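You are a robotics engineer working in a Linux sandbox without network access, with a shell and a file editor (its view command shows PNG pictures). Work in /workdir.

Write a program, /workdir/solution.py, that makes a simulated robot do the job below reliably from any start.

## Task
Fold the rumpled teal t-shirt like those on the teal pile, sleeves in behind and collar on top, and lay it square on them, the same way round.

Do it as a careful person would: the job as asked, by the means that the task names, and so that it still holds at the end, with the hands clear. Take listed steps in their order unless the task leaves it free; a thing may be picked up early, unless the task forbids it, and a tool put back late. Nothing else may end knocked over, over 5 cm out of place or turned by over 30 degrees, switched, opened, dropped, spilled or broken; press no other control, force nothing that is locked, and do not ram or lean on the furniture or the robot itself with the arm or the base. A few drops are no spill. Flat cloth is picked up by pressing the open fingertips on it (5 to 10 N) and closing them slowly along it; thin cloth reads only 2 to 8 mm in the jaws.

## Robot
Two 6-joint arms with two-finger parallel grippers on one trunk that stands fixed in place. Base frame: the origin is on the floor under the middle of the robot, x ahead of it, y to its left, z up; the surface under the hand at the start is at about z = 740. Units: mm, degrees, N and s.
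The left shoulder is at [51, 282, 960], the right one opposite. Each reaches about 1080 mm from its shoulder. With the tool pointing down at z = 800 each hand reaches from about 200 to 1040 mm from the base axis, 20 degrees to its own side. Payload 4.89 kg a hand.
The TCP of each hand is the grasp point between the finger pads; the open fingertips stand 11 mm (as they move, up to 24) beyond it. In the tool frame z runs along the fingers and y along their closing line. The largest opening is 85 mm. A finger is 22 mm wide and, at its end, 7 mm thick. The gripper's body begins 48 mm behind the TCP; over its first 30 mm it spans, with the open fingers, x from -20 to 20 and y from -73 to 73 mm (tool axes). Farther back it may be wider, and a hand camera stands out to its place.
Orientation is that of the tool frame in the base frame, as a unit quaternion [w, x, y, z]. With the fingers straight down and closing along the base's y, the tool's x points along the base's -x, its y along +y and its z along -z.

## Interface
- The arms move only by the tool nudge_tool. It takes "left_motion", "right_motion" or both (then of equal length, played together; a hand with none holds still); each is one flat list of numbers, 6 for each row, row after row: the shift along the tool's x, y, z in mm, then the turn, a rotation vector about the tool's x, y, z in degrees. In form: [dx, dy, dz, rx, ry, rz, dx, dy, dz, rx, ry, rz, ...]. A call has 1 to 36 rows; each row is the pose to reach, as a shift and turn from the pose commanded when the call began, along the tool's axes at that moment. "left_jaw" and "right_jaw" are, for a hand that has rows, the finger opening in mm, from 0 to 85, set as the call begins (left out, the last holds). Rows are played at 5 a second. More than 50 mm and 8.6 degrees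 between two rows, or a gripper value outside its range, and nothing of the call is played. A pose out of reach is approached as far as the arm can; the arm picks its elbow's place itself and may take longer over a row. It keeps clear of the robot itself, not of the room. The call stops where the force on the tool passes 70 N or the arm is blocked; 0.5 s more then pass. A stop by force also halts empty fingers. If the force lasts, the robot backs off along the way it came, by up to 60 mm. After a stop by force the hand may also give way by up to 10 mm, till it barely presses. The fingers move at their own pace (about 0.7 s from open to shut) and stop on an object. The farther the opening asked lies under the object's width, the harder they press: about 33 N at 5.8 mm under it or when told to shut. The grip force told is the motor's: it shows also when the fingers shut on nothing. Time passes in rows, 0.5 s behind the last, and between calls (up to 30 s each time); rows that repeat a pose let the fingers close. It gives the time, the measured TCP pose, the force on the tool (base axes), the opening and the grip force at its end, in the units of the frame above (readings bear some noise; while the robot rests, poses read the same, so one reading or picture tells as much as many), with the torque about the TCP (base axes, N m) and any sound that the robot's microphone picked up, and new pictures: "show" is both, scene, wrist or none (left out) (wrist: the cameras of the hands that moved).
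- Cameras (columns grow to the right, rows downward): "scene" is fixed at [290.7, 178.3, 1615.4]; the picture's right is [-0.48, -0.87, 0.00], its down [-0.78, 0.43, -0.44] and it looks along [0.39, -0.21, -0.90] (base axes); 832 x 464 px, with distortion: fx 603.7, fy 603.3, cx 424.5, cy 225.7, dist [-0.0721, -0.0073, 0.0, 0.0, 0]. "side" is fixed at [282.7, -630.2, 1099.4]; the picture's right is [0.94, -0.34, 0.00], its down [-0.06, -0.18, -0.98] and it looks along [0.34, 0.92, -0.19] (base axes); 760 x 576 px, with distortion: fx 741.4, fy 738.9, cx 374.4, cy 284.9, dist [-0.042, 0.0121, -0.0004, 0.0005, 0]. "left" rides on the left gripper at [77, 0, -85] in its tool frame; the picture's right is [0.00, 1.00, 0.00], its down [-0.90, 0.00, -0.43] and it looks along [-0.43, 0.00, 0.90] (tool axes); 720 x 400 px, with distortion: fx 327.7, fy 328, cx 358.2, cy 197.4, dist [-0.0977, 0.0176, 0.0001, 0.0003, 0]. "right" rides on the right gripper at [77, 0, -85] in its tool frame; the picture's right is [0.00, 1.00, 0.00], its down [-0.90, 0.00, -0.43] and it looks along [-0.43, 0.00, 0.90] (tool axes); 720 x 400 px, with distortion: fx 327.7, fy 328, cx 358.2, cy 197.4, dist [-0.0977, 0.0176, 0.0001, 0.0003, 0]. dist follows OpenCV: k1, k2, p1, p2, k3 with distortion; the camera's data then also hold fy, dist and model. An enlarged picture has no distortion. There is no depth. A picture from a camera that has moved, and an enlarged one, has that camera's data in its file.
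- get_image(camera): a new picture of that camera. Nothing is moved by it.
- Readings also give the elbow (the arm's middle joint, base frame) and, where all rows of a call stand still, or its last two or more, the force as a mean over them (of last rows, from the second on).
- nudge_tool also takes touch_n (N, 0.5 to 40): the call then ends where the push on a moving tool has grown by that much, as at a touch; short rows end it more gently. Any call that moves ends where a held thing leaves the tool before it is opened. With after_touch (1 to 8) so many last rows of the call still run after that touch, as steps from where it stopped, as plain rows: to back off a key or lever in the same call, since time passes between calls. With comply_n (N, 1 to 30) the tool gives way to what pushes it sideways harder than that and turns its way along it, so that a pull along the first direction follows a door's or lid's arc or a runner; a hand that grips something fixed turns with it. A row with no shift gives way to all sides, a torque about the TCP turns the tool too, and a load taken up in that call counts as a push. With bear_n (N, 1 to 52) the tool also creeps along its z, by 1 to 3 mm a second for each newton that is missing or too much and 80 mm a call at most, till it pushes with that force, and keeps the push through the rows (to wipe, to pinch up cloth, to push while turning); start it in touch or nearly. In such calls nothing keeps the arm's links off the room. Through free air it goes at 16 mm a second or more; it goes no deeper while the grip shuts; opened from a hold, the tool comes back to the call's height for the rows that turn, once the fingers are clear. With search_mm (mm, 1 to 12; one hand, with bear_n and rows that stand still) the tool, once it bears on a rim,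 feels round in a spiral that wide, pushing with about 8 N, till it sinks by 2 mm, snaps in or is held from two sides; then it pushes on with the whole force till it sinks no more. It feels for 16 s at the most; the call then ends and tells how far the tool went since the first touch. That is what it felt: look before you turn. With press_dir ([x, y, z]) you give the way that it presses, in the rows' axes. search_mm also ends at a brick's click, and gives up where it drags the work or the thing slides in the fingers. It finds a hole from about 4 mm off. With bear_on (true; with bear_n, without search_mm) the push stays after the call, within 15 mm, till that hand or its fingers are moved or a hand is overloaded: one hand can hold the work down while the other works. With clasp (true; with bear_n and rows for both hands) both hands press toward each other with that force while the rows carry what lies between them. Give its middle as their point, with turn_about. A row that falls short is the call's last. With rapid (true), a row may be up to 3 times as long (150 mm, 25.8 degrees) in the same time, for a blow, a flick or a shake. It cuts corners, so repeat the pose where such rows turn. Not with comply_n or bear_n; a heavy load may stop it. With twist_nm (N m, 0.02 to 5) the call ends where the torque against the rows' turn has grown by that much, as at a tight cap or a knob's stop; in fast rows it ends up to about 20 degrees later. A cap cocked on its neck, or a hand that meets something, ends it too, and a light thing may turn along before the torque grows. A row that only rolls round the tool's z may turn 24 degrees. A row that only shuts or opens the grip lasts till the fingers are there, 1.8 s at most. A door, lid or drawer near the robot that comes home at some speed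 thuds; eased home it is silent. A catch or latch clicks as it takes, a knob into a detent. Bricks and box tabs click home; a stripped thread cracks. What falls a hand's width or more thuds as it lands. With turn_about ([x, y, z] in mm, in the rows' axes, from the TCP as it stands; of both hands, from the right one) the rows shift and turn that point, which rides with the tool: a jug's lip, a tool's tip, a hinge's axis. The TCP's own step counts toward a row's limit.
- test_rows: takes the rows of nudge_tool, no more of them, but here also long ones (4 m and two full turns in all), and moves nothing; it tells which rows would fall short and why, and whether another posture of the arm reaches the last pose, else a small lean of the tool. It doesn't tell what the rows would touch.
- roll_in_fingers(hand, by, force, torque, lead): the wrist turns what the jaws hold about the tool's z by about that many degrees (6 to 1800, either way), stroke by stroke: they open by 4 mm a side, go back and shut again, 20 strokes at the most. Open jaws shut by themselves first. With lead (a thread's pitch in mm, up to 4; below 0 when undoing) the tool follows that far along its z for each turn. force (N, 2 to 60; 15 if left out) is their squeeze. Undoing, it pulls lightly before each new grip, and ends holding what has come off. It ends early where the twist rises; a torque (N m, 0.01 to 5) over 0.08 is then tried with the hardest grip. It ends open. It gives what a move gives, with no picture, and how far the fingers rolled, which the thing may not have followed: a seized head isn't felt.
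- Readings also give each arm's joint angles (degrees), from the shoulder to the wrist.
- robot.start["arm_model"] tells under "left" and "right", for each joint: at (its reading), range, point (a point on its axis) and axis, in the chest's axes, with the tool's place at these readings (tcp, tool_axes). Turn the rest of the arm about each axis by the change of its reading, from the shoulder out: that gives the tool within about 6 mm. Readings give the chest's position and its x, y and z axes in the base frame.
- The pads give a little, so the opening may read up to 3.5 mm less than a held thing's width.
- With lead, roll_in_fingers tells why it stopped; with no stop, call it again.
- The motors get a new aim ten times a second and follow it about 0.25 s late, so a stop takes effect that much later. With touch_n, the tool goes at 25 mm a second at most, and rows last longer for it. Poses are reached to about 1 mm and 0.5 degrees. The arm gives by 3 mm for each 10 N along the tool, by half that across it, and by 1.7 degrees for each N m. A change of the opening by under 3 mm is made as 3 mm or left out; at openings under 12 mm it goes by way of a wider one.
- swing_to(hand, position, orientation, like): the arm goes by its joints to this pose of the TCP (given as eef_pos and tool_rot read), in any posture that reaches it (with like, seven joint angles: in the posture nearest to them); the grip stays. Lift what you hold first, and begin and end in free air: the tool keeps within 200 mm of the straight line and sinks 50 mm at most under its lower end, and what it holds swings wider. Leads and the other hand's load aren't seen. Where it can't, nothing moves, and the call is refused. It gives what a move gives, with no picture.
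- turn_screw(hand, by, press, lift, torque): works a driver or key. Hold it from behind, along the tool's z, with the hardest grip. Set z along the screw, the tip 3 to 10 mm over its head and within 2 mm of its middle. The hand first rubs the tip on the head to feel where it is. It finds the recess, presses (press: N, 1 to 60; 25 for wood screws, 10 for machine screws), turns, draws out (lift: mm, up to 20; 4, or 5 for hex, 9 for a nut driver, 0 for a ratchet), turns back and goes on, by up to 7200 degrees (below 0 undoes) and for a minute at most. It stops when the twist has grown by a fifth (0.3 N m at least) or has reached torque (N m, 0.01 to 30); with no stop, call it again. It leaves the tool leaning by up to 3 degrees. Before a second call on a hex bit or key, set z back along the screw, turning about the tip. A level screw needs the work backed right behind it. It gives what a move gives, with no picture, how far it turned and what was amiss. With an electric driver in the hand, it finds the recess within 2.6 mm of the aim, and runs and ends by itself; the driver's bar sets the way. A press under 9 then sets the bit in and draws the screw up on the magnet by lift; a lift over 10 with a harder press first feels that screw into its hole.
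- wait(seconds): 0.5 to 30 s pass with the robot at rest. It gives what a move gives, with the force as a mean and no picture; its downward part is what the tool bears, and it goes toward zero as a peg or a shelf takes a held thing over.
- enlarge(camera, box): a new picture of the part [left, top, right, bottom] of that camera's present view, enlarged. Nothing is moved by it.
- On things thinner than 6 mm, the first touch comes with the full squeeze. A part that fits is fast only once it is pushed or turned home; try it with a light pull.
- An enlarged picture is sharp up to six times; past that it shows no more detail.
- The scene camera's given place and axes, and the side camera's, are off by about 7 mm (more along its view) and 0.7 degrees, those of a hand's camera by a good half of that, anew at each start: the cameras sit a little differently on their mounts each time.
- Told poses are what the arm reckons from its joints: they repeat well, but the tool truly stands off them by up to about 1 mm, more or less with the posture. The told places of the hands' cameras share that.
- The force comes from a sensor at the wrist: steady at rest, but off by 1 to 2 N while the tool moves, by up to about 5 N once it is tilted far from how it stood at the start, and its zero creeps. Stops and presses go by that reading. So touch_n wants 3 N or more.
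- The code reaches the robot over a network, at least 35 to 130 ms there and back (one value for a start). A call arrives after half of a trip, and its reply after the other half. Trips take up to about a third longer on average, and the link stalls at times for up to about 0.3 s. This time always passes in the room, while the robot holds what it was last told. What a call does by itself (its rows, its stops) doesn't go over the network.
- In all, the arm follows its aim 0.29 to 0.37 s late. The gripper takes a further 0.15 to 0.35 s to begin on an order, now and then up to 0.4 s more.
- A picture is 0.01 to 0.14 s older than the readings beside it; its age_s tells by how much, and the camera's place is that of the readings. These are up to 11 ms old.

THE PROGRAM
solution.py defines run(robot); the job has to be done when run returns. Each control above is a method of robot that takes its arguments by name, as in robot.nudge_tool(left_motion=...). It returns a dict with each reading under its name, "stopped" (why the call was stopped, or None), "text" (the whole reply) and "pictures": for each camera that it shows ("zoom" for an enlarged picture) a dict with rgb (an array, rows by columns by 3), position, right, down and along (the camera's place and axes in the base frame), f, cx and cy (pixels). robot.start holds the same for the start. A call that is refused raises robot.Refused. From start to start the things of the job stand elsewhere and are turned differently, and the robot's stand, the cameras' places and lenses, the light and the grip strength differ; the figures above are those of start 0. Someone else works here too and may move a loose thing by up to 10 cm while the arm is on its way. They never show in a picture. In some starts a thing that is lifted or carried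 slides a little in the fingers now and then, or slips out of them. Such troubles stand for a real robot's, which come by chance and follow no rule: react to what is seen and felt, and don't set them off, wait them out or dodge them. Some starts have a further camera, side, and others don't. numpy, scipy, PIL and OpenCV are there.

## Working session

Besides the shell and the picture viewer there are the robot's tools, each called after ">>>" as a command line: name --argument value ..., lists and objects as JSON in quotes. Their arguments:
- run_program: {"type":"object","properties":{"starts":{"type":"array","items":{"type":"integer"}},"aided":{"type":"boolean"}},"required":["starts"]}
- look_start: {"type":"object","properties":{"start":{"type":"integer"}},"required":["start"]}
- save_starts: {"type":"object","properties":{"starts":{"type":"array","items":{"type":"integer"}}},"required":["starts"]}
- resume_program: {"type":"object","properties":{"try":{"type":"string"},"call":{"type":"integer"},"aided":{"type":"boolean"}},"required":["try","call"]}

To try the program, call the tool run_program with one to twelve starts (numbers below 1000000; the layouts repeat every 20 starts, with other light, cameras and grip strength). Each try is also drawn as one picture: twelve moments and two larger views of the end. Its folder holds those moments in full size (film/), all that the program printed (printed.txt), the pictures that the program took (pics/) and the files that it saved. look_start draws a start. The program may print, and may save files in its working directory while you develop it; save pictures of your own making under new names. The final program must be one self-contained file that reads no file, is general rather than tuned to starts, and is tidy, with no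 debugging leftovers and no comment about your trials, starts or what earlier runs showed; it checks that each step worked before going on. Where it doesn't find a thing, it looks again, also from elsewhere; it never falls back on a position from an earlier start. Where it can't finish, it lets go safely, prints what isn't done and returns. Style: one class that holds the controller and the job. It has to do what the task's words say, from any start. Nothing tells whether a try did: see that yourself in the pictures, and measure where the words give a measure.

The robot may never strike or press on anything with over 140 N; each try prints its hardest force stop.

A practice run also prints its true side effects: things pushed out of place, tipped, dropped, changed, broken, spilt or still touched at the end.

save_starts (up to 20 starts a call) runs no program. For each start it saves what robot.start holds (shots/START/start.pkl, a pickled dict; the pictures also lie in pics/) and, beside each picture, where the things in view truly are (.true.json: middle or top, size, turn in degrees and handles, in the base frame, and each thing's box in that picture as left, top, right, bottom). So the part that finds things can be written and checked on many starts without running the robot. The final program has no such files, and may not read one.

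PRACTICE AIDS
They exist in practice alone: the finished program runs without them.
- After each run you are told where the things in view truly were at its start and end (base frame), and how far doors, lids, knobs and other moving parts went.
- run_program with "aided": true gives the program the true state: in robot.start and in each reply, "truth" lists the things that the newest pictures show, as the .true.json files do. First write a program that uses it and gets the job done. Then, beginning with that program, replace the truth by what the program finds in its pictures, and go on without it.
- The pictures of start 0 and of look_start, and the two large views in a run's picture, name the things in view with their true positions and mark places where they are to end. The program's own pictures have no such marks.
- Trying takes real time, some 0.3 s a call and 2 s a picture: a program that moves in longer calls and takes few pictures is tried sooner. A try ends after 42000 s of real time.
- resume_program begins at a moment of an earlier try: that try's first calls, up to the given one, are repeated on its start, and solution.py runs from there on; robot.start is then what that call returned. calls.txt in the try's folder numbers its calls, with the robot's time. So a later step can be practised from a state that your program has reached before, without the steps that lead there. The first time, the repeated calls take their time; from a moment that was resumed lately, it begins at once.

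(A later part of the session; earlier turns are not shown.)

View /workdir/view/a.png

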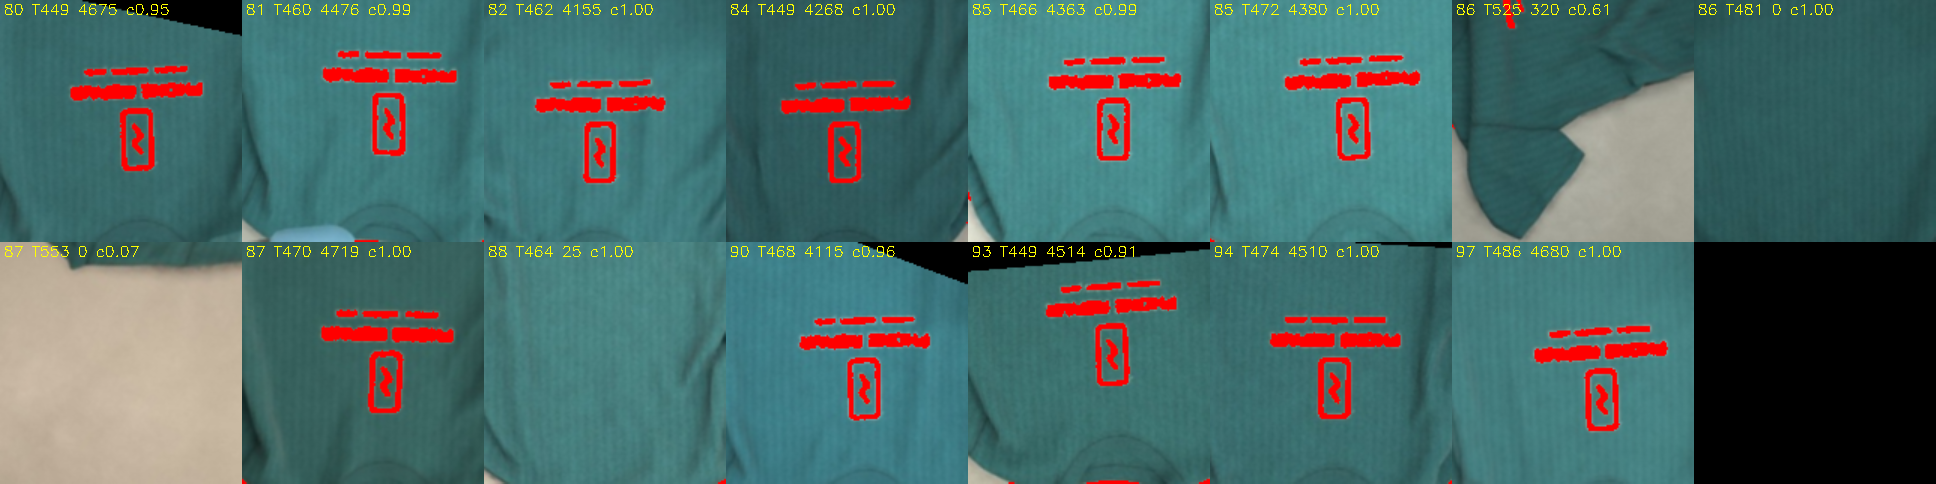

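```bash
cd /workdir; cp -n dev/core.py dev/core_b4.py; ls; ls dev tools; wc -l dev/*.py; sed -n 1,330p dev/core.py
```

```text
dev
pics
runs
shots
solution.py
start0
tools
view
dev:
__pycache__
batch1.py
batch2.py
batch3.py
batch4.py
core.py
core_b2.py
core_b3.py
core_b4.py
lib0.py
mock.py
mock0.py
mockrun.py
replay.py
wrap.py

tools:
ends.py
extent.py
folds.py
geo.py
halves.py
hem.py
lg.py
maps.py
off.py
regrips.py
sheet.py
tails.py
taut.py
top.py
vs.py
    87 dev/batch1.py
    15 dev/batch2.py
    53 dev/batch3.py
    64 dev/batch4.py
   930 dev/core.py
   761 dev/core_b2.py
   885 dev/core_b3.py
   930 dev/core_b4.py
    76 dev/lib0.py
    92 dev/mock.py
    27 dev/mock0.py
    45 dev/mockrun.py
     8 dev/replay.py
    87 dev/wrap.py
  4060 total
"""Folds a rumpled t-shirt like those on a pile and lays it on them.

The hands go from corner to corner of the shirt, stretching it and laying it out, until
its shoulders lie flat. It is folded in half by the shoulders, lifted along one side fold
and laid on the pile so that both sides turn in behind.

Places on the table are complex numbers, x + iy in the base frame, and headings are
unit complex numbers. Heights count from the table top. A hand's stop is a tuple
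(place, height, facing, lean): its camera looks along facing, its jaws close across
that, and its fingers lean from the plumb line toward lean by abs(lean) degrees.
"""
import cv2
import numpy as np
from scipy import ndimage
from scipy.spatial.transform import Rotation

HANDS = ('left', 'right')
SIDE = {'left': 1, 'right': -1}
OTHER = {'left': 'right', 'right': 'left'}

# The arms.
ROW_TIME = 0.2
TOOL_LENGTH, WRIST_OFFSET, WRIST_LINK = 242, 134, 100
STRETCH_LIMIT = 792
ROLL_LIMIT = 160
FINGERS_DOWN = Rotation.from_euler('y', 180, degrees=True)
PINCH_FORCE = 8
GIVE = 0.3                      # mm for each newton along the tool

# The pictures.
PIXEL = 2                       # mm, in views from above
CAMERA = (77, 0, -85)           # in the tool frame
FINGER_ROW = 234                # the fingers fill a hand's picture below this row
VIEW_MIDDLE = 13                # degrees from the tool's axis to the middle of the rest

# The shirt; its shoulder line is given as (across, along) from the print's lettering.
SHOULDER_LINE = ((0, 249), (72, 260), (100, 243), (130, 232), (238, 190))
COLLAR, HEM = 260, -434         # along, from the lettering
SHOULDER_GRIP = (120, 196)      # least and greatest distance from the middle line
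HEM_SPAN = 560                  # grips that lie nearer together may be those of the hem
OPENING = 40

# The way on which one hand trails the shirt, as (distance along the heading, height).
TRAIL = ((-620, 830), (0, 330))
# The ways on which two hands lay it out, from where its lower end comes to lie.
LAY = ((-70, 560), (250, 280), (360, 150))
LONG_LAY = ((-130, 720), (320, 330), (400, 150))


def unit(vector):
    return np.exp(1j * np.angle(vector))


def turn(degrees):
    return np.exp(1j * np.radians(degrees))


def tool_axes(yaw, lean):
    """The orientation of a hand that is turned by yaw degrees and then leant."""
    return (Rotation.from_rotvec(np.stack([lean.imag, -lean.real, 0 * yaw], -1), degrees=True)
            * Rotation.from_rotvec(np.stack([0 * yaw, 0 * yaw, yaw], -1), degrees=True) * FINGERS_DOWN)


def toward(direction, wanted):
    """A direction or its opposite, whichever lies nearer to the one wanted."""
    return direction if (wanted / direction).real >= 0 else -direction


def rectangle(back, front, half_width):
    """Points round a rectangle that lies along the real axis."""
    return np.array([along + 1j * across for along in np.linspace(back, front, 4)
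                     for across in np.linspace(-half_width, half_width, 4)])


def grid(origin, heading, half_length, half_width):
    """The places of a view's pixels; its rows follow each other along the heading."""
    along = np.arange(-half_length, half_length + 1, PIXEL)
    across = np.arange(-half_width, half_width + 1, PIXEL)
    return origin + heading * (along[:, None] + 1j * across)


def disc(diameter):
    size = 2 * int(diameter / PIXEL / 2) + 1
    return cv2.getStructuringElement(cv2.MORPH_ELLIPSE, (size, size))


def morph(mask, operation, diameter):
    return cv2.morphologyEx(mask.astype(np.uint8), operation, disc(diameter)) > 0


def patches(mask, least_area):
    """The connected parts of a mask, the largest first."""
    labels, _ = ndimage.label(mask)
    areas = np.bincount(labels.ravel())[1:] * PIXEL ** 2
    return [labels == index + 1 for index in np.argsort(-areas) if areas[index] >= least_area]


class ShirtFolder:
    """The controller of both arms, and the job."""

    def __init__(self, robot):
        self.robot = robot
        self.reading = robot.start
        self.shoulder = {hand: complex(*robot.start['arm_model'][hand]['point'][0][:2]) for hand in HANDS}
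        self.shoulder_z = robot.start['chest position'][2]
        self.table = 740.0
        self.pile = None
        self.pile_top = 40.0
        self.floor_plan = grid(700, 1, 600, 1100)
        self.clearance = None
        self.work_side = None
        self.work_middle = 0j
        self.eye = None
        self.eye_error = 0
        self.grips = []
        self.crosswise = False
        self.shirt = None

    # ------------------------------------------------------------------ arms

    def stop_of(self, hand):
        """The stop at which a hand stands."""
        x, y, z = self.reading[hand + '_eef_pos']
        axes = self.axes_of(hand)
        fingers = axes.apply([0, 0, 1])
        lean = np.degrees(np.arccos(np.clip(-fingers[2], -1, 1))) * unit(complex(*fingers[:2]))
        upright = Rotation.from_rotvec([-lean.imag, lean.real, 0], degrees=True) * axes
        return complex(x, y), z - self.table, complex(*upright.apply([-1, 0, 0])[:2]), lean

    def axes_of(self, hand):
        return Rotation.from_quat(np.roll(self.reading[hand + '_tool_rot'], -1))

    def stretch(self, hand, place, height, lean):
        """How far from its shoulder the forearm has to end."""
        tilt = np.radians(abs(lean))
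        level, down = np.sin(tilt) * unit(lean), np.cos(tilt)
        wrist = place - TOOL_LENGTH * level - self.shoulder[hand]
        rise = self.table + height + TOOL_LENGTH * down - self.shoulder_z
        out = np.sqrt(np.maximum(abs(wrist) ** 2 - WRIST_OFFSET ** 2, 1))
        ahead = (level / unit(wrist / (out - 1j * SIDE[hand] * WRIST_OFFSET))).real
        link = WRIST_LINK / np.hypot(ahead, down)
        return np.hypot(out - link * down, rise - link * ahead)

    def outward(self, hand, place):
        return unit(place - self.shoulder[hand])

    def trace(self, hand, stops, at):
        """Positions and orientations along stops; the hand leans outward where it must."""
        keys = []
        for place, height, facing, lean in stops:
            outward = self.outward(hand, place)
            roll = np.clip(np.angle(facing / outward, deg=True), -ROLL_LIMIT, ROLL_LIMIT)
            keys.append((place, height, np.angle(outward, deg=True) + roll, lean))
        place, height, yaw, lean = (np.interp(at, np.arange(len(keys)), column) for column in zip(*keys))
        leans = lean[:, None] + np.arange(100) * self.outward(hand, place)[:, None]
        stretch = self.stretch(hand, place[:, None], height[:, None], leans)
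        lean = leans[np.arange(len(at)), np.maximum(stretch, STRETCH_LIMIT).argmin(1)]
        return np.c_[place.real, place.imag, self.table + height], tool_axes(yaw, lean)

    def send(self, rows, jaws=None, **options):
        """Plays rows. A lost grip or a blocked arm is a RuntimeError."""
        for hand, motion in rows.items():
            options[hand + '_motion'] = np.round(motion, 2).ravel().tolist()
        for hand, opening in (jaws or {}).items():
            options[hand + '_jaw'] = opening
        self.reading = self.robot.nudge_tool(**options)
        if self.reading['stopped'] and 'touch_n' not in options:
            raise RuntimeError(self.reading['stopped'])
        return self.reading.get('pictures')

    def move(self, *stages, speed=550, ramp=0.0, rest=0, **options):
        """Takes the hands through stages, each a dict of stops, and returns any pictures."""
        stops = {hand: [self.stop_of(hand)] for hand in HANDS if any(hand in stage for stage in stages)}
        for stage in stages:
            for hand, way in stops.items():
                way.append(stage.get(hand, way[-1]))
        fine = np.linspace(0, len(stages), 16 * len(stages) + 1)
        seconds = np.full(len(fine) - 1, 1e-4)
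        for hand, way in stops.items():
            positions, axes = self.trace(hand, way, fine)
            turned = np.degrees((axes[:-1].inv() * axes[1:]).magnitude())
            seconds = np.max([seconds, np.linalg.norm(np.diff(positions, axis=0), axis=1) / speed, turned / 90], 0)
        clock = np.r_[0, np.cumsum(seconds)]
        pace = np.ones(int(np.ceil(clock[-1] / ROW_TIME)))
        pace = np.convolve(pace, np.ones(1 + round(ramp / ROW_TIME)))
        at = np.interp(np.cumsum(np.r_[pace, np.zeros(rest)]) / pace.sum() * clock[-1], clock, fine)
        for first in range(0, len(at), 36):
            rows = {}
            for hand, way in stops.items():
                positions, axes = self.trace(hand, way, at[first:first + 36])
                undo = self.axes_of(hand).inv()
                rows[hand] = np.c_[undo.apply(positions - self.reading[hand + '_eef_pos']),
                                   (undo * axes).as_rotvec(degrees=True)]
            pictures = self.send(rows, rapid=True, **options)
        for hand, way in stops.items():
            place, height = self.stop_of(hand)[:2]
            if np.hypot(abs(place - way[-1][0]), height - way[-1][1]) > 35:
                raise RuntimeError(f'the {hand} hand fell short')
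        return pictures

    def shift(self, shifts, stay=0, **options):
        """Shifts hands by (across the table, up) from where they were told to be."""
        rows = {}
        for hand, (level, up) in shifts.items():
            row = np.r_[self.axes_of(hand).inv().apply([level.real, level.imag, up]), 0, 0, 0]
            rows[hand] = [row] * (1 + stay)
        return self.send(rows, **options)

    def push(self, hand):
        return self.reading[hand + '_contact_force'][2]

    def parking(self, hand):
        aside = max(360, SIDE[hand] * self.work_middle.imag + 400)
        return complex(390, SIDE[hand] * aside), 420, 1, 0

    def nearer_hand(self, place):
        return min(HANDS, key=lambda hand: abs(place - self.shoulder[hand]))

    def feel_height(self, place, guess):
        """The height of a surface, by a light touch of the shut fingers."""
        hand = self.nearer_hand(place)
        facing = self.outward(hand, place)
        self.move({hand: (place, 200, facing, 0), OTHER[hand]: self.parking(OTHER[hand])},
                  {hand: (place, guess + 65, facing, 0)}, jaws={hand: 0})
        down = self.axes_of(hand).inv().apply([0, 0, -4])
        self.send({hand: [np.r_[down * step, 0, 0, 0] for step in range(1, 20)]}, touch_n=4)
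        if not self.reading['stopped']:
            raise RuntimeError('no surface was felt where one was seen')
        _, height, _, lean = self.stop_of(hand)
        self.move({hand: (place, 200, facing, 0)})
        return height - self.tip_depth(0, lean)

    @staticmethod
    def tip_depth(opening, lean):
        """How far the fingertips end below the grasp point."""
        tilt = np.radians(abs(lean))
        return np.interp(opening, (20, 40, 60, 85), (24, 22.6, 18.8, 11)) * np.cos(tilt) + 11 * np.sin(tilt)

    def pinch_stop(self, hand, place, facing, opening, level):
        """The stop with both fingertips on a level, which leans only about their line."""
        outward = self.outward(hand, place)
        for facing in (facing, unit(toward(facing, outward) + outward), outward):
            leans = np.arange(0, 36, 2) * toward(facing, outward)
            fits = self.stretch(hand, place, level + 25, leans) < STRETCH_LIMIT - 4
            if fits.any():
                lean = leans[fits.argmax()]
                return place, level + self.tip_depth(opening, lean), facing, lean
        raise RuntimeError('the shirt lies out of reach')

    def pinch(self, grips, opening=OPENING, level=0):
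        """Presses open fingertips on the cloth at each (place, facing) and shuts them."""
        stops = {hand: self.pinch_stop(hand, *grip, opening, level) for hand, grip in grips.items()}
        self.move({hand: (place, height + 70, facing, lean) for hand, (place, height, facing, lean) in stops.items()},
                  jaws=dict.fromkeys(stops, opening))
        unloaded = {hand: self.push(hand) for hand in stops}
        self.move(stops, speed=200, ramp=0.2)
        for _ in range(3):
            missing = {hand: PINCH_FORCE - (self.push(hand) - unloaded[hand]) for hand in stops}
            shifts = {hand: (0, -GIVE * lack) for hand, lack in missing.items() if not -8 < lack < 3.5}
            if not shifts:
                break
            self.shift(shifts)
        shifts = dict.fromkeys(stops, (0, 0))
        if len(stops) == 2:
            # Jaws that shut along the line between the hands would stretch the cloth.
            for hand, (place, _, facing, _) in stops.items():
                inward = unit(stops[OTHER[hand]][0] - place)
                if abs((inward / facing).imag) > 0.7:
                    shifts[hand] = (inward * opening * 0.3, 0)
        self.shift(shifts, stay=int(any(level for level, _ in shifts.values())), jaws=dict.fromkeys(stops, 0))
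        self.grips = [hand for hand in self.grips if hand not in stops] + list(stops)

    def holders(self):
        """The hands that hold cloth, the older grip first."""
        return [hand for hand in self.grips if self.reading[hand + '_grip_width'] > 0.3]

    def check_grip(self, *hands):
        for hand in hands:
            if hand not in self.holders():
                raise RuntimeError(f'the {hand} hand holds no cloth')

    def release(self, *hands, opening=45):
        """Opens the jaws and draws the fingers back along their own length."""
        self.grips = [hand for hand in self.grips if hand not in hands]
        self.send({hand: [[0] * 6, [0, 0, -25, 0, 0, 0], [0, 0, -70, 0, 0, 0]] for hand in hands},
                  jaws=dict.fromkeys(hands, opening))

    def hoist(self, goal, via=0.5):
        """Stages that lift two hands to their goal, turning the line between them."""
        start = {hand: self.stop_of(hand) for hand in HANDS}
        middles, spans, angles = [], [], []
        for stops in (start, goal):
            line = stops['left'][0] - stops['right'][0]
            middles.append(stops['right'][0] + line / 2)
            spans.append(np.hypot(abs(line), stops['left'][1] - stops['right'][1]))
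            angles.append(np.angle(line / 1j, deg=True))
        stages = []
        for part in np.linspace(0, 1, 9)[1:]:
            risen = min(1, part / via * (2 - part / via)) if part < via else 1
            moved = part ** 2 * (3 - 2 * part)
            middle, span, angle = (pair[0] + (pair[1] - pair[0]) * moved for pair in (middles, spans, angles))
            heights = {hand: start[hand][1] + (goal[hand][1] - start[hand][1]) * risen for hand in HANDS}
            half = np.sqrt(span ** 2 - (heights['left'] - heights['right']) ** 2) / 2
            stage = {}
            for hand in HANDS:
                rolls = [np.angle(stops[hand][2] / self.outward(hand, stops[hand][0]), deg=True) for stops in (start, goal)]
                place = middle + SIDE[hand] * half * 1j * turn(angle)
                facing = self.outward(hand, place) * turn(rolls[0] + (rolls[1] - rolls[0]) * moved)
                stage[hand] = (place, heights[hand], facing, start[hand][3] + (goal[hand][3] - start[hand][3]) * moved)
            stages.append(stage)
        return stages

    def held_span(self):
        return np.linalg.norm(np.subtract(self.reading['left_eef_pos'], self.reading['right_eef_pos']))

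    def tension(self):
        """How hard the cloth draws the hands together."""
        line = np.subtract(self.reading['left_eef_pos'], self.reading['right_eef_pos']) / self.held_span()
        return np.subtract(self.reading['right_contact_force'], self.reading['left_contact_force']) @ line / 2

    def distance(self, hand, place, height):
        return np.hypot(abs(place - self.shoulder[hand]), self.table + height - self.shoulder_z)

    def overreach(self, hand, place, height):
        """By how much a place is too far for a hand, or too near the robot."""
        radius = abs(place - self.shoulder[hand])
        far = self.distance(hand, place, height) - 1010 if height else radius - 890
        return np.maximum(np.maximum(far, 0), 330 - np.minimum(radius, place.real))

    # ---------------------------------------------------------------- seeing
```

```bash
cd /workdir; sed -n 330,640p dev/core.py
```

```text
    # ---------------------------------------------------------------- seeing

    def vantage(self, hand, target, height, facing=None):
        """The stop from which a hand's camera, at that height, sees a target most steeply."""
        outward = self.outward(hand, target)
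        facing = outward if facing is None else facing
        for lean in np.arange(0, 43, 3) * outward:
            axes = tool_axes(np.angle(facing, deg=True), lean)
            sight = axes.apply([-np.tan(np.radians(VIEW_MIDDLE)), 0, 1])
            x, y, above = sight * height / sight[2] - axes.apply(CAMERA)
            stop = target + complex(x, y), above, facing, lean
            if self.stretch(hand, stop[0], above, lean) < STRETCH_LIMIT:
                break
        return stop

    def look(self, target, facing=None, height=620):
        """A picture from above, by the hand nearest the pile, with both hands empty."""
        stop = self.vantage(self.eye, target, height, facing)
        self.move({self.eye: stop, OTHER[self.eye]: self.parking(OTHER[self.eye])}, rest=2)
        picture = dict(self.robot.get_image(camera=self.eye)['pictures'][self.eye])
        error = self.eye_error * stop[2]
        picture['position'] = np.subtract(picture['position'], [error.real, error.imag, 0])
        return [picture]

    def top_view(self, pictures, places, height):
        """The colours at places of a level plane, from the steepest picture; black if unseen."""
        view = np.zeros(places.shape + (3,), np.float32)
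        steepest = np.zeros(places.shape, np.float32)
        for picture in pictures:
            rays = (np.dstack([places.real, places.imag, np.full(places.shape, self.table + height)])
                    - picture['position']).astype(np.float32)
            depth = np.maximum(rays @ np.float32(picture['along']), 1)
            x, y = rays @ np.float32(picture['right']) / depth, rays @ np.float32(picture['down']) / depth
            square = np.minimum(x * x + y * y, 3)
            lens = 1 + picture['dist'][0] * square + picture['dist'][1] * square ** 2
            column = picture['f'] * x * lens + picture['cx']
            row = picture['fy'] * y * lens + picture['cy']
            steepness = -rays[..., 2] / np.linalg.norm(rays, axis=2)
            better = ((column > 1) & (column < picture['rgb'].shape[1] - 2) & (row > 1) & (row < FINGER_ROW)
                      & (steepness > steepest))
            colours = cv2.GaussianBlur(picture['rgb'], (0, 0), 0.7)
            view[better] = cv2.remap(colours, np.float32(column), np.float32(row), cv2.INTER_LINEAR)[better]
            steepest[better] = steepness[better]
        return view

    @staticmethod
    def cloth_and_ink(view):
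        """Where a view shows teal cloth, and how strongly that is printed on."""
        red, green, blue = np.moveaxis(view + 4, 2, 0)
        teal = morph((green > 1.3 * red) & (blue > 1.2 * red) & (blue < 1.13 * green), cv2.MORPH_OPEN, 4)
        if not teal.any():
            return teal, np.zeros(teal.shape, np.float32)
        cloth = morph(teal, cv2.MORPH_CLOSE, 16)
        holes = ndimage.binary_fill_holes(cloth) & ~cloth
        cloth |= holes & ~morph(morph(holes, cv2.MORPH_OPEN, 28), cv2.MORPH_DILATE, 12)
        ink = (red - np.median(red[teal] / green[teal]) * green) / np.median(green[teal])
        return cloth, np.float32(np.clip((ink - 0.15) / 0.4, 0, 1) * morph(cloth, cv2.MORPH_ERODE, 12))

    def on_pile(self, places, margin):
        local = (places - self.pile['middle']) / self.pile['heading']
        return ((abs(local.real) < self.pile['length'] / 2 + margin)
                & (abs(local.imag) < self.pile['width'] / 2 + margin))

    def see_shirt(self, pictures, places):
        """The masks of the loose shirt, of its print, and of places where it could lie unseen."""
        view = self.top_view(pictures, places, 4)
        cloth, ink = self.cloth_and_ink(view)
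        hidden = self.on_pile(places, 15) | ~view.any(2)
        found = patches(morph(cloth & ~hidden, cv2.MORPH_OPEN, 8), 1500)
        if not found:
            raise RuntimeError('the shirt is not where it was looked for')
        return found[0], ink * found[0], hidden

    @staticmethod
    def box(points):
        """Middle, direction, length and width of the least rectangle round points."""
        middle, sides, angle = cv2.minAreaRect(np.float32(np.c_[points.real, points.imag]))
        return complex(*middle), turn(angle if sides[0] > sides[1] else angle + 90), max(sides), min(sides)

    def measure_pile(self, near):
        """Notes the pile's place, size and heading, and the print on it."""
        for _ in range(2):
            pictures = self.look(near, self.pile and self.pile['heading'])
            places = grid(near, 1, 330, 330)
            cloth, ink = self.cloth_and_ink(self.top_view(pictures, places, self.pile_top - 10))
            found = patches(morph(cloth, cv2.MORPH_OPEN, 8), 40000)
            if not found:
                raise RuntimeError('the pile is not where it was seen')
            cloth = min(found, key=lambda patch: abs(places[patch].mean() - near))
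            middle, heading, length, width = self.box(places[cloth])
            settled, near = abs(middle - near) < 20, middle
            if settled:
                break
        # The print's lines of text lie square to the heading, and its logo toward the collar.
        printed = (ink > 0.3) & cloth
        marks, weights = places[printed] - middle, ink[printed]

        def profile(direction):
            counts = np.histogram((marks / direction).real, np.arange(-200, 201), weights=weights)[0]
            return ndimage.gaussian_filter1d(counts, 1.5)

        heading = max(heading * turn(np.arange(-6, 6.1, 0.25)), key=lambda direction: (profile(direction) ** 2).sum())
        text = ndimage.gaussian_filter1d(profile(heading), 8).argmax() - 200
        if sum(np.percentile((marks / heading).real, (2, 98))) < 2 * text:
            heading, text = -heading, -text
        local = marks / heading
        across = np.percentile(local.imag[abs(local.real - text) < 15], (1, 99)).mean()
        lettering = middle + heading * complex(text, across)
        stamp = self.cloth_and_ink(self.top_view(pictures, grid(lettering, heading, 140, 140), self.pile_top))[1]
        self.pile = dict(middle=middle, heading=heading, length=length, width=width, lettering=lettering,
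                         stamp=stamp * (abs(grid(-40, 1, 140, 140)) < 125))

    def find_pile_again(self):
        """Follows the pile, by its print, if it has been moved."""
        middle, lettering, heading = (self.pile[key] for key in ('middle', 'lettering', 'heading'))
        places = grid(lettering, heading, 200, 200)
        ink = self.cloth_and_ink(self.top_view(self.look(middle, heading), places, self.pile_top))[1]
        seen, turned, score = self.match_print(places, ink)
        if score < 0.6:
            raise RuntimeError('the top of the pile is not seen')
        self.pile.update(middle=seen + (middle - lettering) * turned / heading, lettering=seen, heading=turned)

    def match_print(self, places, ink, spread=30):
        """Place and heading of the print's lettering in a view, and how well it matches."""
        ink = cv2.GaussianBlur(ink, (0, 0), 1.3)
        stamp = cv2.GaussianBlur(np.float32(self.pile['stamp']), (0, 0), 1.3)
        half = len(stamp) // 2
        padded = np.pad(ink, half)

        def match(angle):
            turned = cv2.warpAffine(stamp, cv2.getRotationMatrix2D((half, half), angle, 1), stamp.shape)
            overlap = cv2.matchTemplate(padded, turned, cv2.TM_CCORR)
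            row, column = np.unravel_index(overlap.argmax(), overlap.shape)
            seen = padded[row:row + len(stamp), column:column + len(stamp)]
            return overlap.max() / (np.linalg.norm(turned) * np.linalg.norm(seen) + 1e-6), angle, places[row, column]

        angle = max(map(match, np.arange(-spread, spread + 1, 3.0)))[1]
        score, angle, place = max(map(match, angle + np.arange(-2, 2.1, 0.5)))
        return place, unit(places[1, 0] - places[0, 0]) * turn(angle), score

    def outline(self, pictures, places):
        """The shirt's points, and how blunt it is at each: the share of cloth round the point."""
        cloth, ink, hidden = self.see_shirt(pictures, places)
        around = np.float32(disc(80))
        share = cv2.filter2D(np.float32(cloth | morph(hidden, cv2.MORPH_DILATE, 8)), -1, around / around.sum())
        printed = cv2.filter2D(ink, -1, around) * PIXEL ** 2 > 60
        return places[cloth], (share + 0.2 * printed)[cloth]

    def find_corner(self, pictures, near, doubt):
        """The sharpest corner of the shirt's outline near a place, and the way into the cloth."""
        points, bluntness = self.outline(pictures, grid(near, 1, 100 + doubt, 100 + doubt))
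        too_far = np.min([abs(points - shoulder) for shoulder in self.shoulder.values()], 0) > 1000
        cost = bluntness + 0.05 * (abs(points - near) / doubt) ** 4 + 0.2 * too_far
        if cost.min() > 0.7:
            raise RuntimeError('no corner shows')
        tip = points[cost.argmin()]
        return tip, unit(points[abs(points - tip) < 55].mean() - tip)

    def see_end(self, hand, near, direction, facing):
        """The shirt's points in a view of its end in a direction, and the corner at that end."""
        for _ in range(3):
            pictures = self.move({hand: self.vantage(hand, near, 580, facing)}, rest=1, show='wrist', jaws={hand: OPENING})
            try:
                points, bluntness = self.outline([pictures[hand]], grid(near, direction, 400, 440))
            except RuntimeError:
                near -= 200 * direction
                continue
            beyond = ((points - near) / direction).real
            if -150 < beyond.max() < 170:
                return points, points[(bluntness - beyond / 300).argmin()]
            near += beyond.max() * direction
        raise RuntimeError('the end of the shirt is not seen')

    @staticmethod
    def find_hem(points, origin, heading):
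        """Each hand's corner, if points end near the origin in a broad, straight edge."""
        corners = {hand: points[(points / (heading * turn(135 * SIDE[hand]))).real.argmax()] for hand in HANDS}
        edge = corners['left'] - corners['right']
        bulge = ((points - corners['right']) / unit(edge)).imag.max()
        near = all(((corner - origin) / heading).real < 210 for corner in corners.values())
        return corners if near and 330 < abs(edge) < 560 and bulge < 40 else None

    @staticmethod
    def fit_shoulders(points, origin, heading):
        """Fits the shoulder line to the far edge of points whose middle line runs near the
        one given: the mean misfit, and the place and heading of the lettering."""
        step = 4
        line = np.interp(abs(np.arange(-200, 201, step)), *np.transpose(SHOULDER_LINE))
        fits = []
        for angle in range(-12, 13):
            local = (points - origin) / (heading * turn(angle))
            edge = np.full(133, -1000.0)
            np.maximum.at(edge, np.clip(np.round(local.imag / step).astype(int) + 66, 0, 132), local.real)
            offsets = np.lib.stride_tricks.sliding_window_view(edge[1:-1], len(line)) - line
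            along = np.median(offsets, axis=1)
            misfit = abs(offsets - along[:, None]).mean(1)
            fits.append((misfit.min(), angle, along[misfit.argmin()], (misfit.argmin() - 15) * step))
        misfit, angle, along, across = min(fits)
        return misfit, origin + heading * turn(angle) * complex(along, across), heading * turn(angle)

    # ------------------------------------------------------------- the table

    def survey(self):
        """Finds the pile, the shirt and the free part of the table; returns the shirt's place."""
        start = {hand: self.stop_of(hand)[0] for hand in HANDS}
        pictures = []
        for ahead, lean in ((300, 0), (500, 20), (560, 38)):
            pictures += self.move({hand: (complex(min(ahead, place.real), place.imag), 600, 1, lean)
                                   for hand, place in start.items()}, rest=2, show='wrist').values()
        places = self.floor_plan
        view = self.top_view(pictures, places, 10)
        found = patches(morph(self.cloth_and_ink(view)[0], cv2.MORPH_OPEN, 30), 20000)[:2]
        if len(found) < 2:
            raise RuntimeError('the shirt and the pile were not both found')
        heap, pile = sorted(found, key=lambda patch: patch.sum() / np.prod(self.box(places[patch])[2:]))
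        shirt = places[heap].mean()
        self.eye = self.nearer_hand(places[pile].mean())
        self.measure_pile(places[pile].mean())
        self.map_table(pictures, heap)
        bare = (self.clearance > 60) & ~morph(heap, cv2.MORPH_DILATE, 200)
        self.table += self.feel_height(places[bare][abs(places[bare] - shirt).argmin()], 0)
        self.pile_top = self.feel_height(self.pile['middle'] - 100 * self.pile['heading'], self.pile_top + 20)
        self.adjust_eye()
        return shirt

    def adjust_eye(self):
        """Finds how far the camera's pictures lie off, from two views of the pile's print."""
        self.measure_pile(self.pile['middle'])
        heading = self.pile['heading']
        sideways = -1j * self.work_side * heading
        places = grid(self.pile['lettering'], heading, 160, 160)
        ink = self.cloth_and_ink(self.top_view(self.look(self.pile['middle'], sideways), places, self.pile_top))[1]
        lettering, _, score = self.match_print(places, ink, spread=3)
        if score > 0.7:
            self.eye_error = (lettering - self.pile['lettering']) / (sideways - heading)
            self.pile['middle'] -= self.eye_error * heading
            self.pile['lettering'] -= self.eye_error * heading

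    def map_table(self, pictures, heap):
        """Notes how far each place lies inside the bare table beside the pile."""
        places = self.floor_plan
        contours = []
        for picture in pictures:
            colour = np.log(cv2.GaussianBlur(np.float32(picture['rgb']), (0, 0), 1.2) + 20)
            contours.append(dict(picture, rgb=1 - cv2.morphologyEx(colour, cv2.MORPH_GRADIENT, np.ones((3, 3)))))
        bare = self.top_view(contours, places, 0).min(2) > 0.93
        brightness = self.top_view(pictures, places, 0).mean(2)
        bare &= brightness > 0.45 * np.median(brightness[bare & morph(heap, cv2.MORPH_DILATE, 200)])
        local = (places - self.pile['middle']) / self.pile['heading']
        self.work_side = np.sign(local[heap].mean().imag)
        beside = (local.real < 410) & (local.imag * self.work_side > self.pile['width'] / 2)
        free = morph((bare | morph(heap, cv2.MORPH_DILATE, 70)) & beside, cv2.MORPH_OPEN, 150)
        free = ndimage.binary_fill_holes(max(patches(free, 0), key=lambda patch: (patch & heap).sum()))
        self.clearance = PIXEL * (ndimage.distance_transform_edt(free) - ndimage.distance_transform_edt(~free))
        self.work_middle = places[self.clearance > 0.9 * self.clearance.max()].mean()

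    def plan(self, cloth, reaches, heading, spread):
        """Origin and heading at which points of cloth lie on free table and the hands reach
        their (hand, point, height); height 0 stands for a pinch."""
        corner = self.floor_plan[0, 0]
        origins = self.floor_plan[::8, ::8][self.clearance[::8, ::8] > -40]
        best = (np.inf,)
        for angle in range(-spread, spread + 1, 10):
            direction = heading * turn(angle)
            cells = (origins[:, None] + direction * cloth - corner) / PIXEL
            room = ndimage.map_coordinates(self.clearance, [cells.real, cells.imag], order=0, cval=-200)
            cost = (np.maximum(30 - room, 0) ** 2).mean(1) * 4 - np.minimum(room.min(1), 100) + 3 * abs(angle)
            cost += 0.3 * abs(origins)
            for hand, point, height in reaches:
                cost += self.overreach(hand, origins + direction * point, height) ** 2
            best = min(best, (cost.min(), angle, cost.argmin()))
        return origins[best[2]], heading * turn(best[1])

    def abreast(self, origin, heading, way, span, sense=1):
        """Stages that take two hands along a way, side by side and within their reach; with
        a sense of -1 the left hand is on the right of the way."""
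        facing = heading * sense
        stages = []
        for along, height in way:
            places = {hand: origin + heading * along + 0.5j * SIDE[hand] * facing * span for hand in HANDS}
            back = max(self.distance(hand, place, height) - 1055 for hand, place in places.items())
            stages.append({hand: (place - 1.15 * max(back, 0) * facing, height, facing, 0)
                           for hand, place in places.items()})
        return stages

    # ------------------------------------------------------------- spreading

    def take_corners(self, tips, first_inset=18):
        """Has each hand look closely at its corner and pinch it, till the grips hold."""
        for inset in (first_inset, first_inset + 8, 35):
            pictures = self.move({hand: self.vantage(hand, tip, 340) for hand, tip in tips.items()},
                                 rest=1, show='wrist', jaws=dict.fromkeys(tips, OPENING))
            grips = {}
            for hand in tips:
                tips[hand], inward = self.find_corner([pictures[hand]], tips[hand], 60)
                grips[hand] = (tips[hand] + inset * inward, toward(inward, self.outward(hand, tips[hand]) - 1j * SIDE[hand]))
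            self.pinch(grips)
            tips = {hand: tip for hand, tip in tips.items() if hand not in self.holders()}
            if not tips:
                return
            self.release(*tips)
        raise RuntimeError('a corner was not gripped')

    def take_heap(self):
        """With empty hands, takes the corner that sticks out most from the shirt."""
        places = grid(self.shirt, 1, 500, 500)
        pictures = self.look(self.shirt)
        seen = places[self.see_shirt(pictures, places)[0]].mean()
        if abs(seen - self.shirt) > 60:
            pictures = self.look(seen)
        self.shirt = seen
```

```bash
cd /workdir; sed -n 640,930p dev/core.py
```

```text
        self.shirt = seen
        tip, _ = self.find_corner(pictures, seen, 400)
        hand = self.first_hand(tip)
        self.move({OTHER[hand]: self.parking(OTHER[hand])})
        self.take_corners({hand: tip}, self.heap_inset)

    heap_inset = 11

    def first_hand(self, tip):
        far_hand = OTHER[self.eye]
        return far_hand if abs(tip - self.shoulder[far_hand]) < 1040 else self.eye

    def take_second(self, hand, tip):
        """Takes a corner with the free hand; the other gives it room, or lets go."""
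        anchor = OTHER[hand]
        place, height, facing, _ = self.stop_of(anchor)
        aside = max(120 - SIDE[anchor] * (place - tip).imag, 0)
        place += 1j * SIDE[anchor] * aside
        if aside > 130 or abs(place - tip) < 250:
            self.release(anchor)
            self.move({anchor: self.parking(anchor)})
        elif aside:
            self.move({anchor: (place, height + aside, facing, 0)})
        self.take_corners({hand: tip})

    def take_tail(self):
        """With one hand holding, trails the shirt over the table and takes its other end."""
        hand, = self.holders()
        free = OTHER[hand]
        (start, high), (_, low) = TRAIL
        tail = low - high - 40
        origin, heading = self.plan(rectangle(tail, -10, 90), [(hand, *stop) for stop in TRAIL] + [(free, tail, 0)],
                                    self.pile['heading'] * turn(45 * SIDE[hand]), 40)
        place, height, facing, _ = self.stop_of(hand)
        way = [{hand: (origin + heading * along, height, 1, 0)} for along, height in TRAIL]
        self.shirt = origin + heading * start / 2
        self.move({hand: (place, max(height, 300), facing, 0), free: self.parking(free)}, way[0], ramp=0.4, rest=2)
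        self.check_grip(hand)
        self.move(way[1], speed=380, ramp=0.2)
        near = origin + heading * tail
        self.take_second(free, self.see_end(free, near, -heading, toward(1j * heading, self.outward(free, near)))[1])
        self.crosswise = True

    def pull_taut(self, stage_at, step):
        """Lifts the shirt with both hands and draws them apart; returns the taut span."""
        span = self.held_span() - 25
        self.move(*self.hoist(stage_at(span)), speed=450, ramp=0.4, rest=1)
        slack = self.tension()
        while span < 780:
            self.check_grip(*HANDS)
            span += step
            self.move(stage_at(span), speed=130)
            if self.tension() - slack > 3:
                return span - min((self.tension() - slack - 3) * 4, step)
        return span

    def lay_out(self):
        """With both hands holding, lays the shirt out and takes the corners at its lower end.
        Where that end is the shoulders, returns the frame of the lettering instead."""
        older, newer = self.holders()
        crosswise, self.crosswise = self.crosswise, False
        reaches = [(hand, along + 220j * SIDE[hand], height) for hand in HANDS for along, height in (LONG_LAY[-1], (60, 0))]
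        origin, heading = self.plan(rectangle(-60, 420, 265), reaches, self.pile['heading'], 30)
        self.shirt = origin + 200 * heading
        start = max(LONG_LAY[0][0], (330 - origin.real) / heading.real)
        span = self.pull_taut(lambda span: self.abreast(origin, heading, [(start, 720)], span)[0], 50)
        by_hem = span < HEM_SPAN and not crosswise
        way = [(max(along, start), height) for along, height in (LONG_LAY if by_hem else LAY)]
        self.move(*self.abreast(origin, heading, way[:-1], span), *self.last_stage(origin, heading, way[-1:], span),
                  speed=350, ramp=0.2)
        if by_hem:
            self.release(*HANDS)
            return self.study_end(origin + (start + 60) * heading, heading)
        dropped = self.stop_of(older)[0]
        self.release(older)
        points, tip = self.see_end(older, origin + max(70, start + 120) * heading, -heading, heading)
        hem = None if crosswise else self.find_hem(points, origin, heading)
        local = (tip - origin) / heading
        if local.real > 230:
            return None
        if hem or local.imag * SIDE[newer] > 60:
            self.release(newer)
            self.take_corners(hem or {newer: tip, older: dropped})
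        else:
            self.take_second(older, tip)

    def last_stage(self, origin, heading, way, span):
        return self.abreast(origin, heading, way, min(span, 440))

    def study_end(self, origin, heading):
        """The lettering's frame if the shoulders lie at the laid end; else takes what lies there."""
        points, face_up, frame = self.measure_shirt(origin + 150 * heading, -heading, heading)
        if frame:
            return points, True, *frame
        hem = self.find_hem(points, origin + 100 * heading, heading)
        if hem:
            return self.take_corners(hem)
        misfit, *frame = self.fit_shoulders(points, origin, -heading)
        if misfit < 12:
            return points, face_up, *frame
        tip = points[(points / heading).real.argmin()]
        return self.take_corners({self.nearer_hand(tip): tip})

    def spread(self):
        """Works on the shirt until its shoulders lie flat; returns the lettering's frame."""
        for _ in range(14):
            try:
                frame = (self.take_heap, self.take_tail, self.lay_out)[len(self.holders())]()
                if frame:
                    return frame
            except RuntimeError as trouble:
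                self.note(trouble)
                self.shirt = self.work_middle
                empty = [hand for hand in HANDS if hand not in self.holders()]
                if empty:
                    self.release(*empty)
        raise RuntimeError('the shirt did not open out')

    # --------------------------------------------------------------- folding

    def measure_shirt(self, near, heading, facing):
        """The shirt's points, and the frame of its lettering if the print lies flat on top."""
        places = grid(near, heading, 300, 400)
        cloth, ink, _ = self.see_shirt(self.look(near, toward(facing, self.outward(self.eye, near))), places)
        *frame, score = self.match_print(places, ink)
        return places[cloth], ink.sum() * PIXEL ** 2 > 400, frame if score > 0.6 else None

    @staticmethod
    def edges(points, across):
        """Where the cloth begins and ends along a line beside the middle line."""
        along = points.real[abs(points.imag - across) < 3]
        if not len(along):
            raise RuntimeError('the shirt does not lie open')
        return along.min(), along.max()

    def shoulder_grip(self, points, side):
        """A place far out on a shoulder, in the lettering's frame, at which it lies flat."""
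        across = np.arange(*SHOULDER_GRIP, 4)
        edge = np.array([points.real[abs(points.imag - side * line) < 3].max(initial=0) for line in across])
        misfit = abs(edge - np.interp(across, *np.transpose(SHOULDER_LINE)))
        best = (misfit - 0.4 * across).argmin()
        if misfit[best] > 60:
            raise RuntimeError('a shoulder does not lie flat')
        return complex(edge[best] - 19, side * across[best])

    def fold_in_half(self, points, face_up, lettering, heading):
        """Lifts the shirt by its shoulders and lays the chest over the hem; returns its frame."""
        grips = {hand: self.shoulder_grip((points - lettering) / heading, -SIDE[hand]) for hand in HANDS}
        self.shoulder_pinch({hand: (lettering + heading * grip, -heading) for hand, grip in grips.items()}, face_up)
        self.check_grip(*HANDS)
        sense = -1 if face_up else 1
        length = self.pile['length'] + 8
        ways = {hand: self.half_fold_way(length, grip.real) for hand, grip in grips.items()}
        reaches = [(hand, along + 190j * sense * SIDE[hand], height) for hand in HANDS for along, height, _ in ways[hand][1:]]
        reaches += [(hand, point, 0) for hand, point in self.side_grips(length).items()]
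        wanted = self.pile['heading'] * turn(-self.work_side * (90 - 35 * sense))
        origin, heading = self.plan(rectangle(-length / 2, length / 2, 225), reaches, wanted, 20)
        self.shirt = origin
        middle = origin - 0.5j * sense * heading * sum(grip.imag for grip in grips.values())

        def stages(span):
            own = {hand: self.abreast(middle, heading, [stop[:2] for stop in way], span, sense) for hand, way in ways.items()}
            return [{hand: (*own[hand][index][hand][:3], self.half_lean(stop[2], face_up) * heading) for hand in HANDS}
                    for index, stop in enumerate(ways['left'])]

        span = self.pull_taut(lambda span: stages(span)[0], 30) - 15
        self.move(*stages(span), speed=250, ramp=0.4)
        self.release(*HANDS)
        return origin, heading

    def shoulder_pinch(self, grips, face_up):
        self.pinch(grips)

    def half_lean(self, lean, face_up):
        return lean if face_up else -lean

    @staticmethod
    def half_fold_way(length, grip):
        """(along, height, lean) for a hand that holds the shirt so far above its lettering."""
        fold, hang = -length / 2, grip - HEM
        chest = grip - COLLAR + length + 6
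        end, hem = fold + chest, fold + hang - chest - 20
        return ((hem + 40, hang + 45, 0), (hem - 90, hang - 40, 0), (fold - 35, chest + 25, 0), (fold - 10, chest - 15, 10),
                (end - 40, 105, 25), (end - 8, 65, 25), (end, 34, 20))

    def side_grips(self, length):
        """Where the hands hold the line of a side fold, in the frame of the half-folded shirt."""
        across = 1j * self.work_side * (self.pile['width'] / 2 - 3)
        ends = (length / 2 - 68 + across, -length / 2 + 28 + across)

        def farthest(hands):
            return max(abs(self.pile['middle'] + self.pile['heading'] * np.conj(end) - self.shoulder[hand])
                       for hand, end in zip(hands, ends))

        return dict(zip(min(HANDS, HANDS[::-1], key=farthest), ends))

    def fold_onto_pile(self, near, heading):
        """Lifts the half-folded shirt along one side fold and lays it on the pile, sides under."""
        self.find_pile_again()
        points, _, frame = self.measure_shirt(near, heading, 1j * heading)
        if not frame:
            raise RuntimeError('the print does not lie flat')
        lettering, heading = frame
        points = (points - lettering) / heading
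        fold = np.median([self.edges(points, across)[0] for across in range(-120, 121, 20)])
        middle = lettering + heading * (fold + COLLAR) / 2
        self.check_half(points, fold, COLLAR)
        grips = self.side_grips(COLLAR - fold)
        self.pinch({hand: (middle + heading * point, heading) for hand, point in grips.items()}, opening=80)
        self.check_grip(*HANDS)
        twists = {hand: self.stop_of(hand)[2] / heading for hand in HANDS}
        stages, short = self.side_stages(grips, twists)
        self.move(*self.hoist(stages[0]), speed=400, ramp=0.6, rest=2)
        self.check_grip(*HANDS)
        self.move(*stages[1:], speed=250, ramp=0.4)
        self.release(*HANDS, opening=35)
        if short:
            self.draw_over(short)

    def check_half(self, points, fold, collar):
        if abs(collar - fold - self.pile['length']) > 25:
            raise RuntimeError('the half fold has the wrong length')

    def side_way(self, half):
        """(across, height, lean of the near hand, lean of the far hand)"""
        return ((-130, 515, -12, 45), (-60, 450, -8, 45), (half - 70, 370, 10, 45), (half - 28, 325, 20, 45),
                (half - 28, 240, 20, 45), (10, 135, 30, 40), (16 - half, 42, 35, 35))

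    def side_stages(self, grips, twists):
        """The stages that lay the side folds, and by how much they stay short of the pile."""
        heading = self.pile['heading']
        away = -1j * self.work_side * heading
        places = {hand: self.pile['middle'] + heading * point.real for hand, point in grips.items()}
        way = np.array(self.side_way(abs(grips['left'].imag)), float) + (0, self.pile_top, 0, 0)
        short = next(short for short in range(0, 1000, 5) if all(
            self.distance(hand, place + away * (way[:, 0] - short), way[:, 1]).max() < 1078 for hand, place in places.items()))
        if short <= 50:
            way[:-1, 0] -= short
            short = 0
        else:
            short += 20
            way[:, 0] -= short
            way[-1, 1] -= self.pile_top
        return [{hand: (place + away * across, height, heading * twists[hand], away * (near if hand == self.eye else far))
                 for hand, place in places.items()} for across, height, near, far in way], short

    def draw_over(self, distance):
        """Draws the folded shirt across the pile by its far side."""
        hand, heading = self.eye, self.pile['heading']
        away = -1j * self.work_side * heading
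        place = self.pile['middle'] + away * (self.pile['width'] / 2 - distance - 25)
        self.move({OTHER[hand]: self.parking(OTHER[hand])})
        self.pinch({hand: (place, heading)}, opening=60, level=self.pile_top + 5)
        self.check_grip(hand)
        height = self.pile_top + 36
        self.move({hand: (place, height, heading, 0)}, {hand: (place + away * distance, height, heading, 25 * away)}, speed=120)
        self.release(hand, opening=35)

    # --------------------------------------------------------------- the job

    def note(self, trouble):
        print('Trying again:', trouble)

    def let_go(self):
        """Lays whatever the hands hold on the free table and opens them."""
        holding = self.holders()
        for hand in HANDS:
            if hand not in holding:
                self.release(hand)
                self.move({hand: self.parking(hand)})
        if holding:
            span = min(self.held_span(), 300) if len(holding) == 2 else 0
            stages = self.abreast(self.work_middle, 1, ((60, 720), (60, 450), (-100, 130)), span)
            self.move(*({hand: stage[hand] for hand in holding} for stage in stages), speed=400, ramp=0.2)
            self.release(*holding)
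            self.shirt = self.work_middle

    def do_job(self):
        self.shirt = self.survey()
        for _ in range(4):
            try:
                self.fold_onto_pile(*self.fold_in_half(*self.spread()))
                self.look(self.pile['middle'], self.pile['heading'])
                return
            except RuntimeError as trouble:
                self.note(trouble)
                self.let_go()


def run(robot):
    ShirtFolder(robot).do_job()
```

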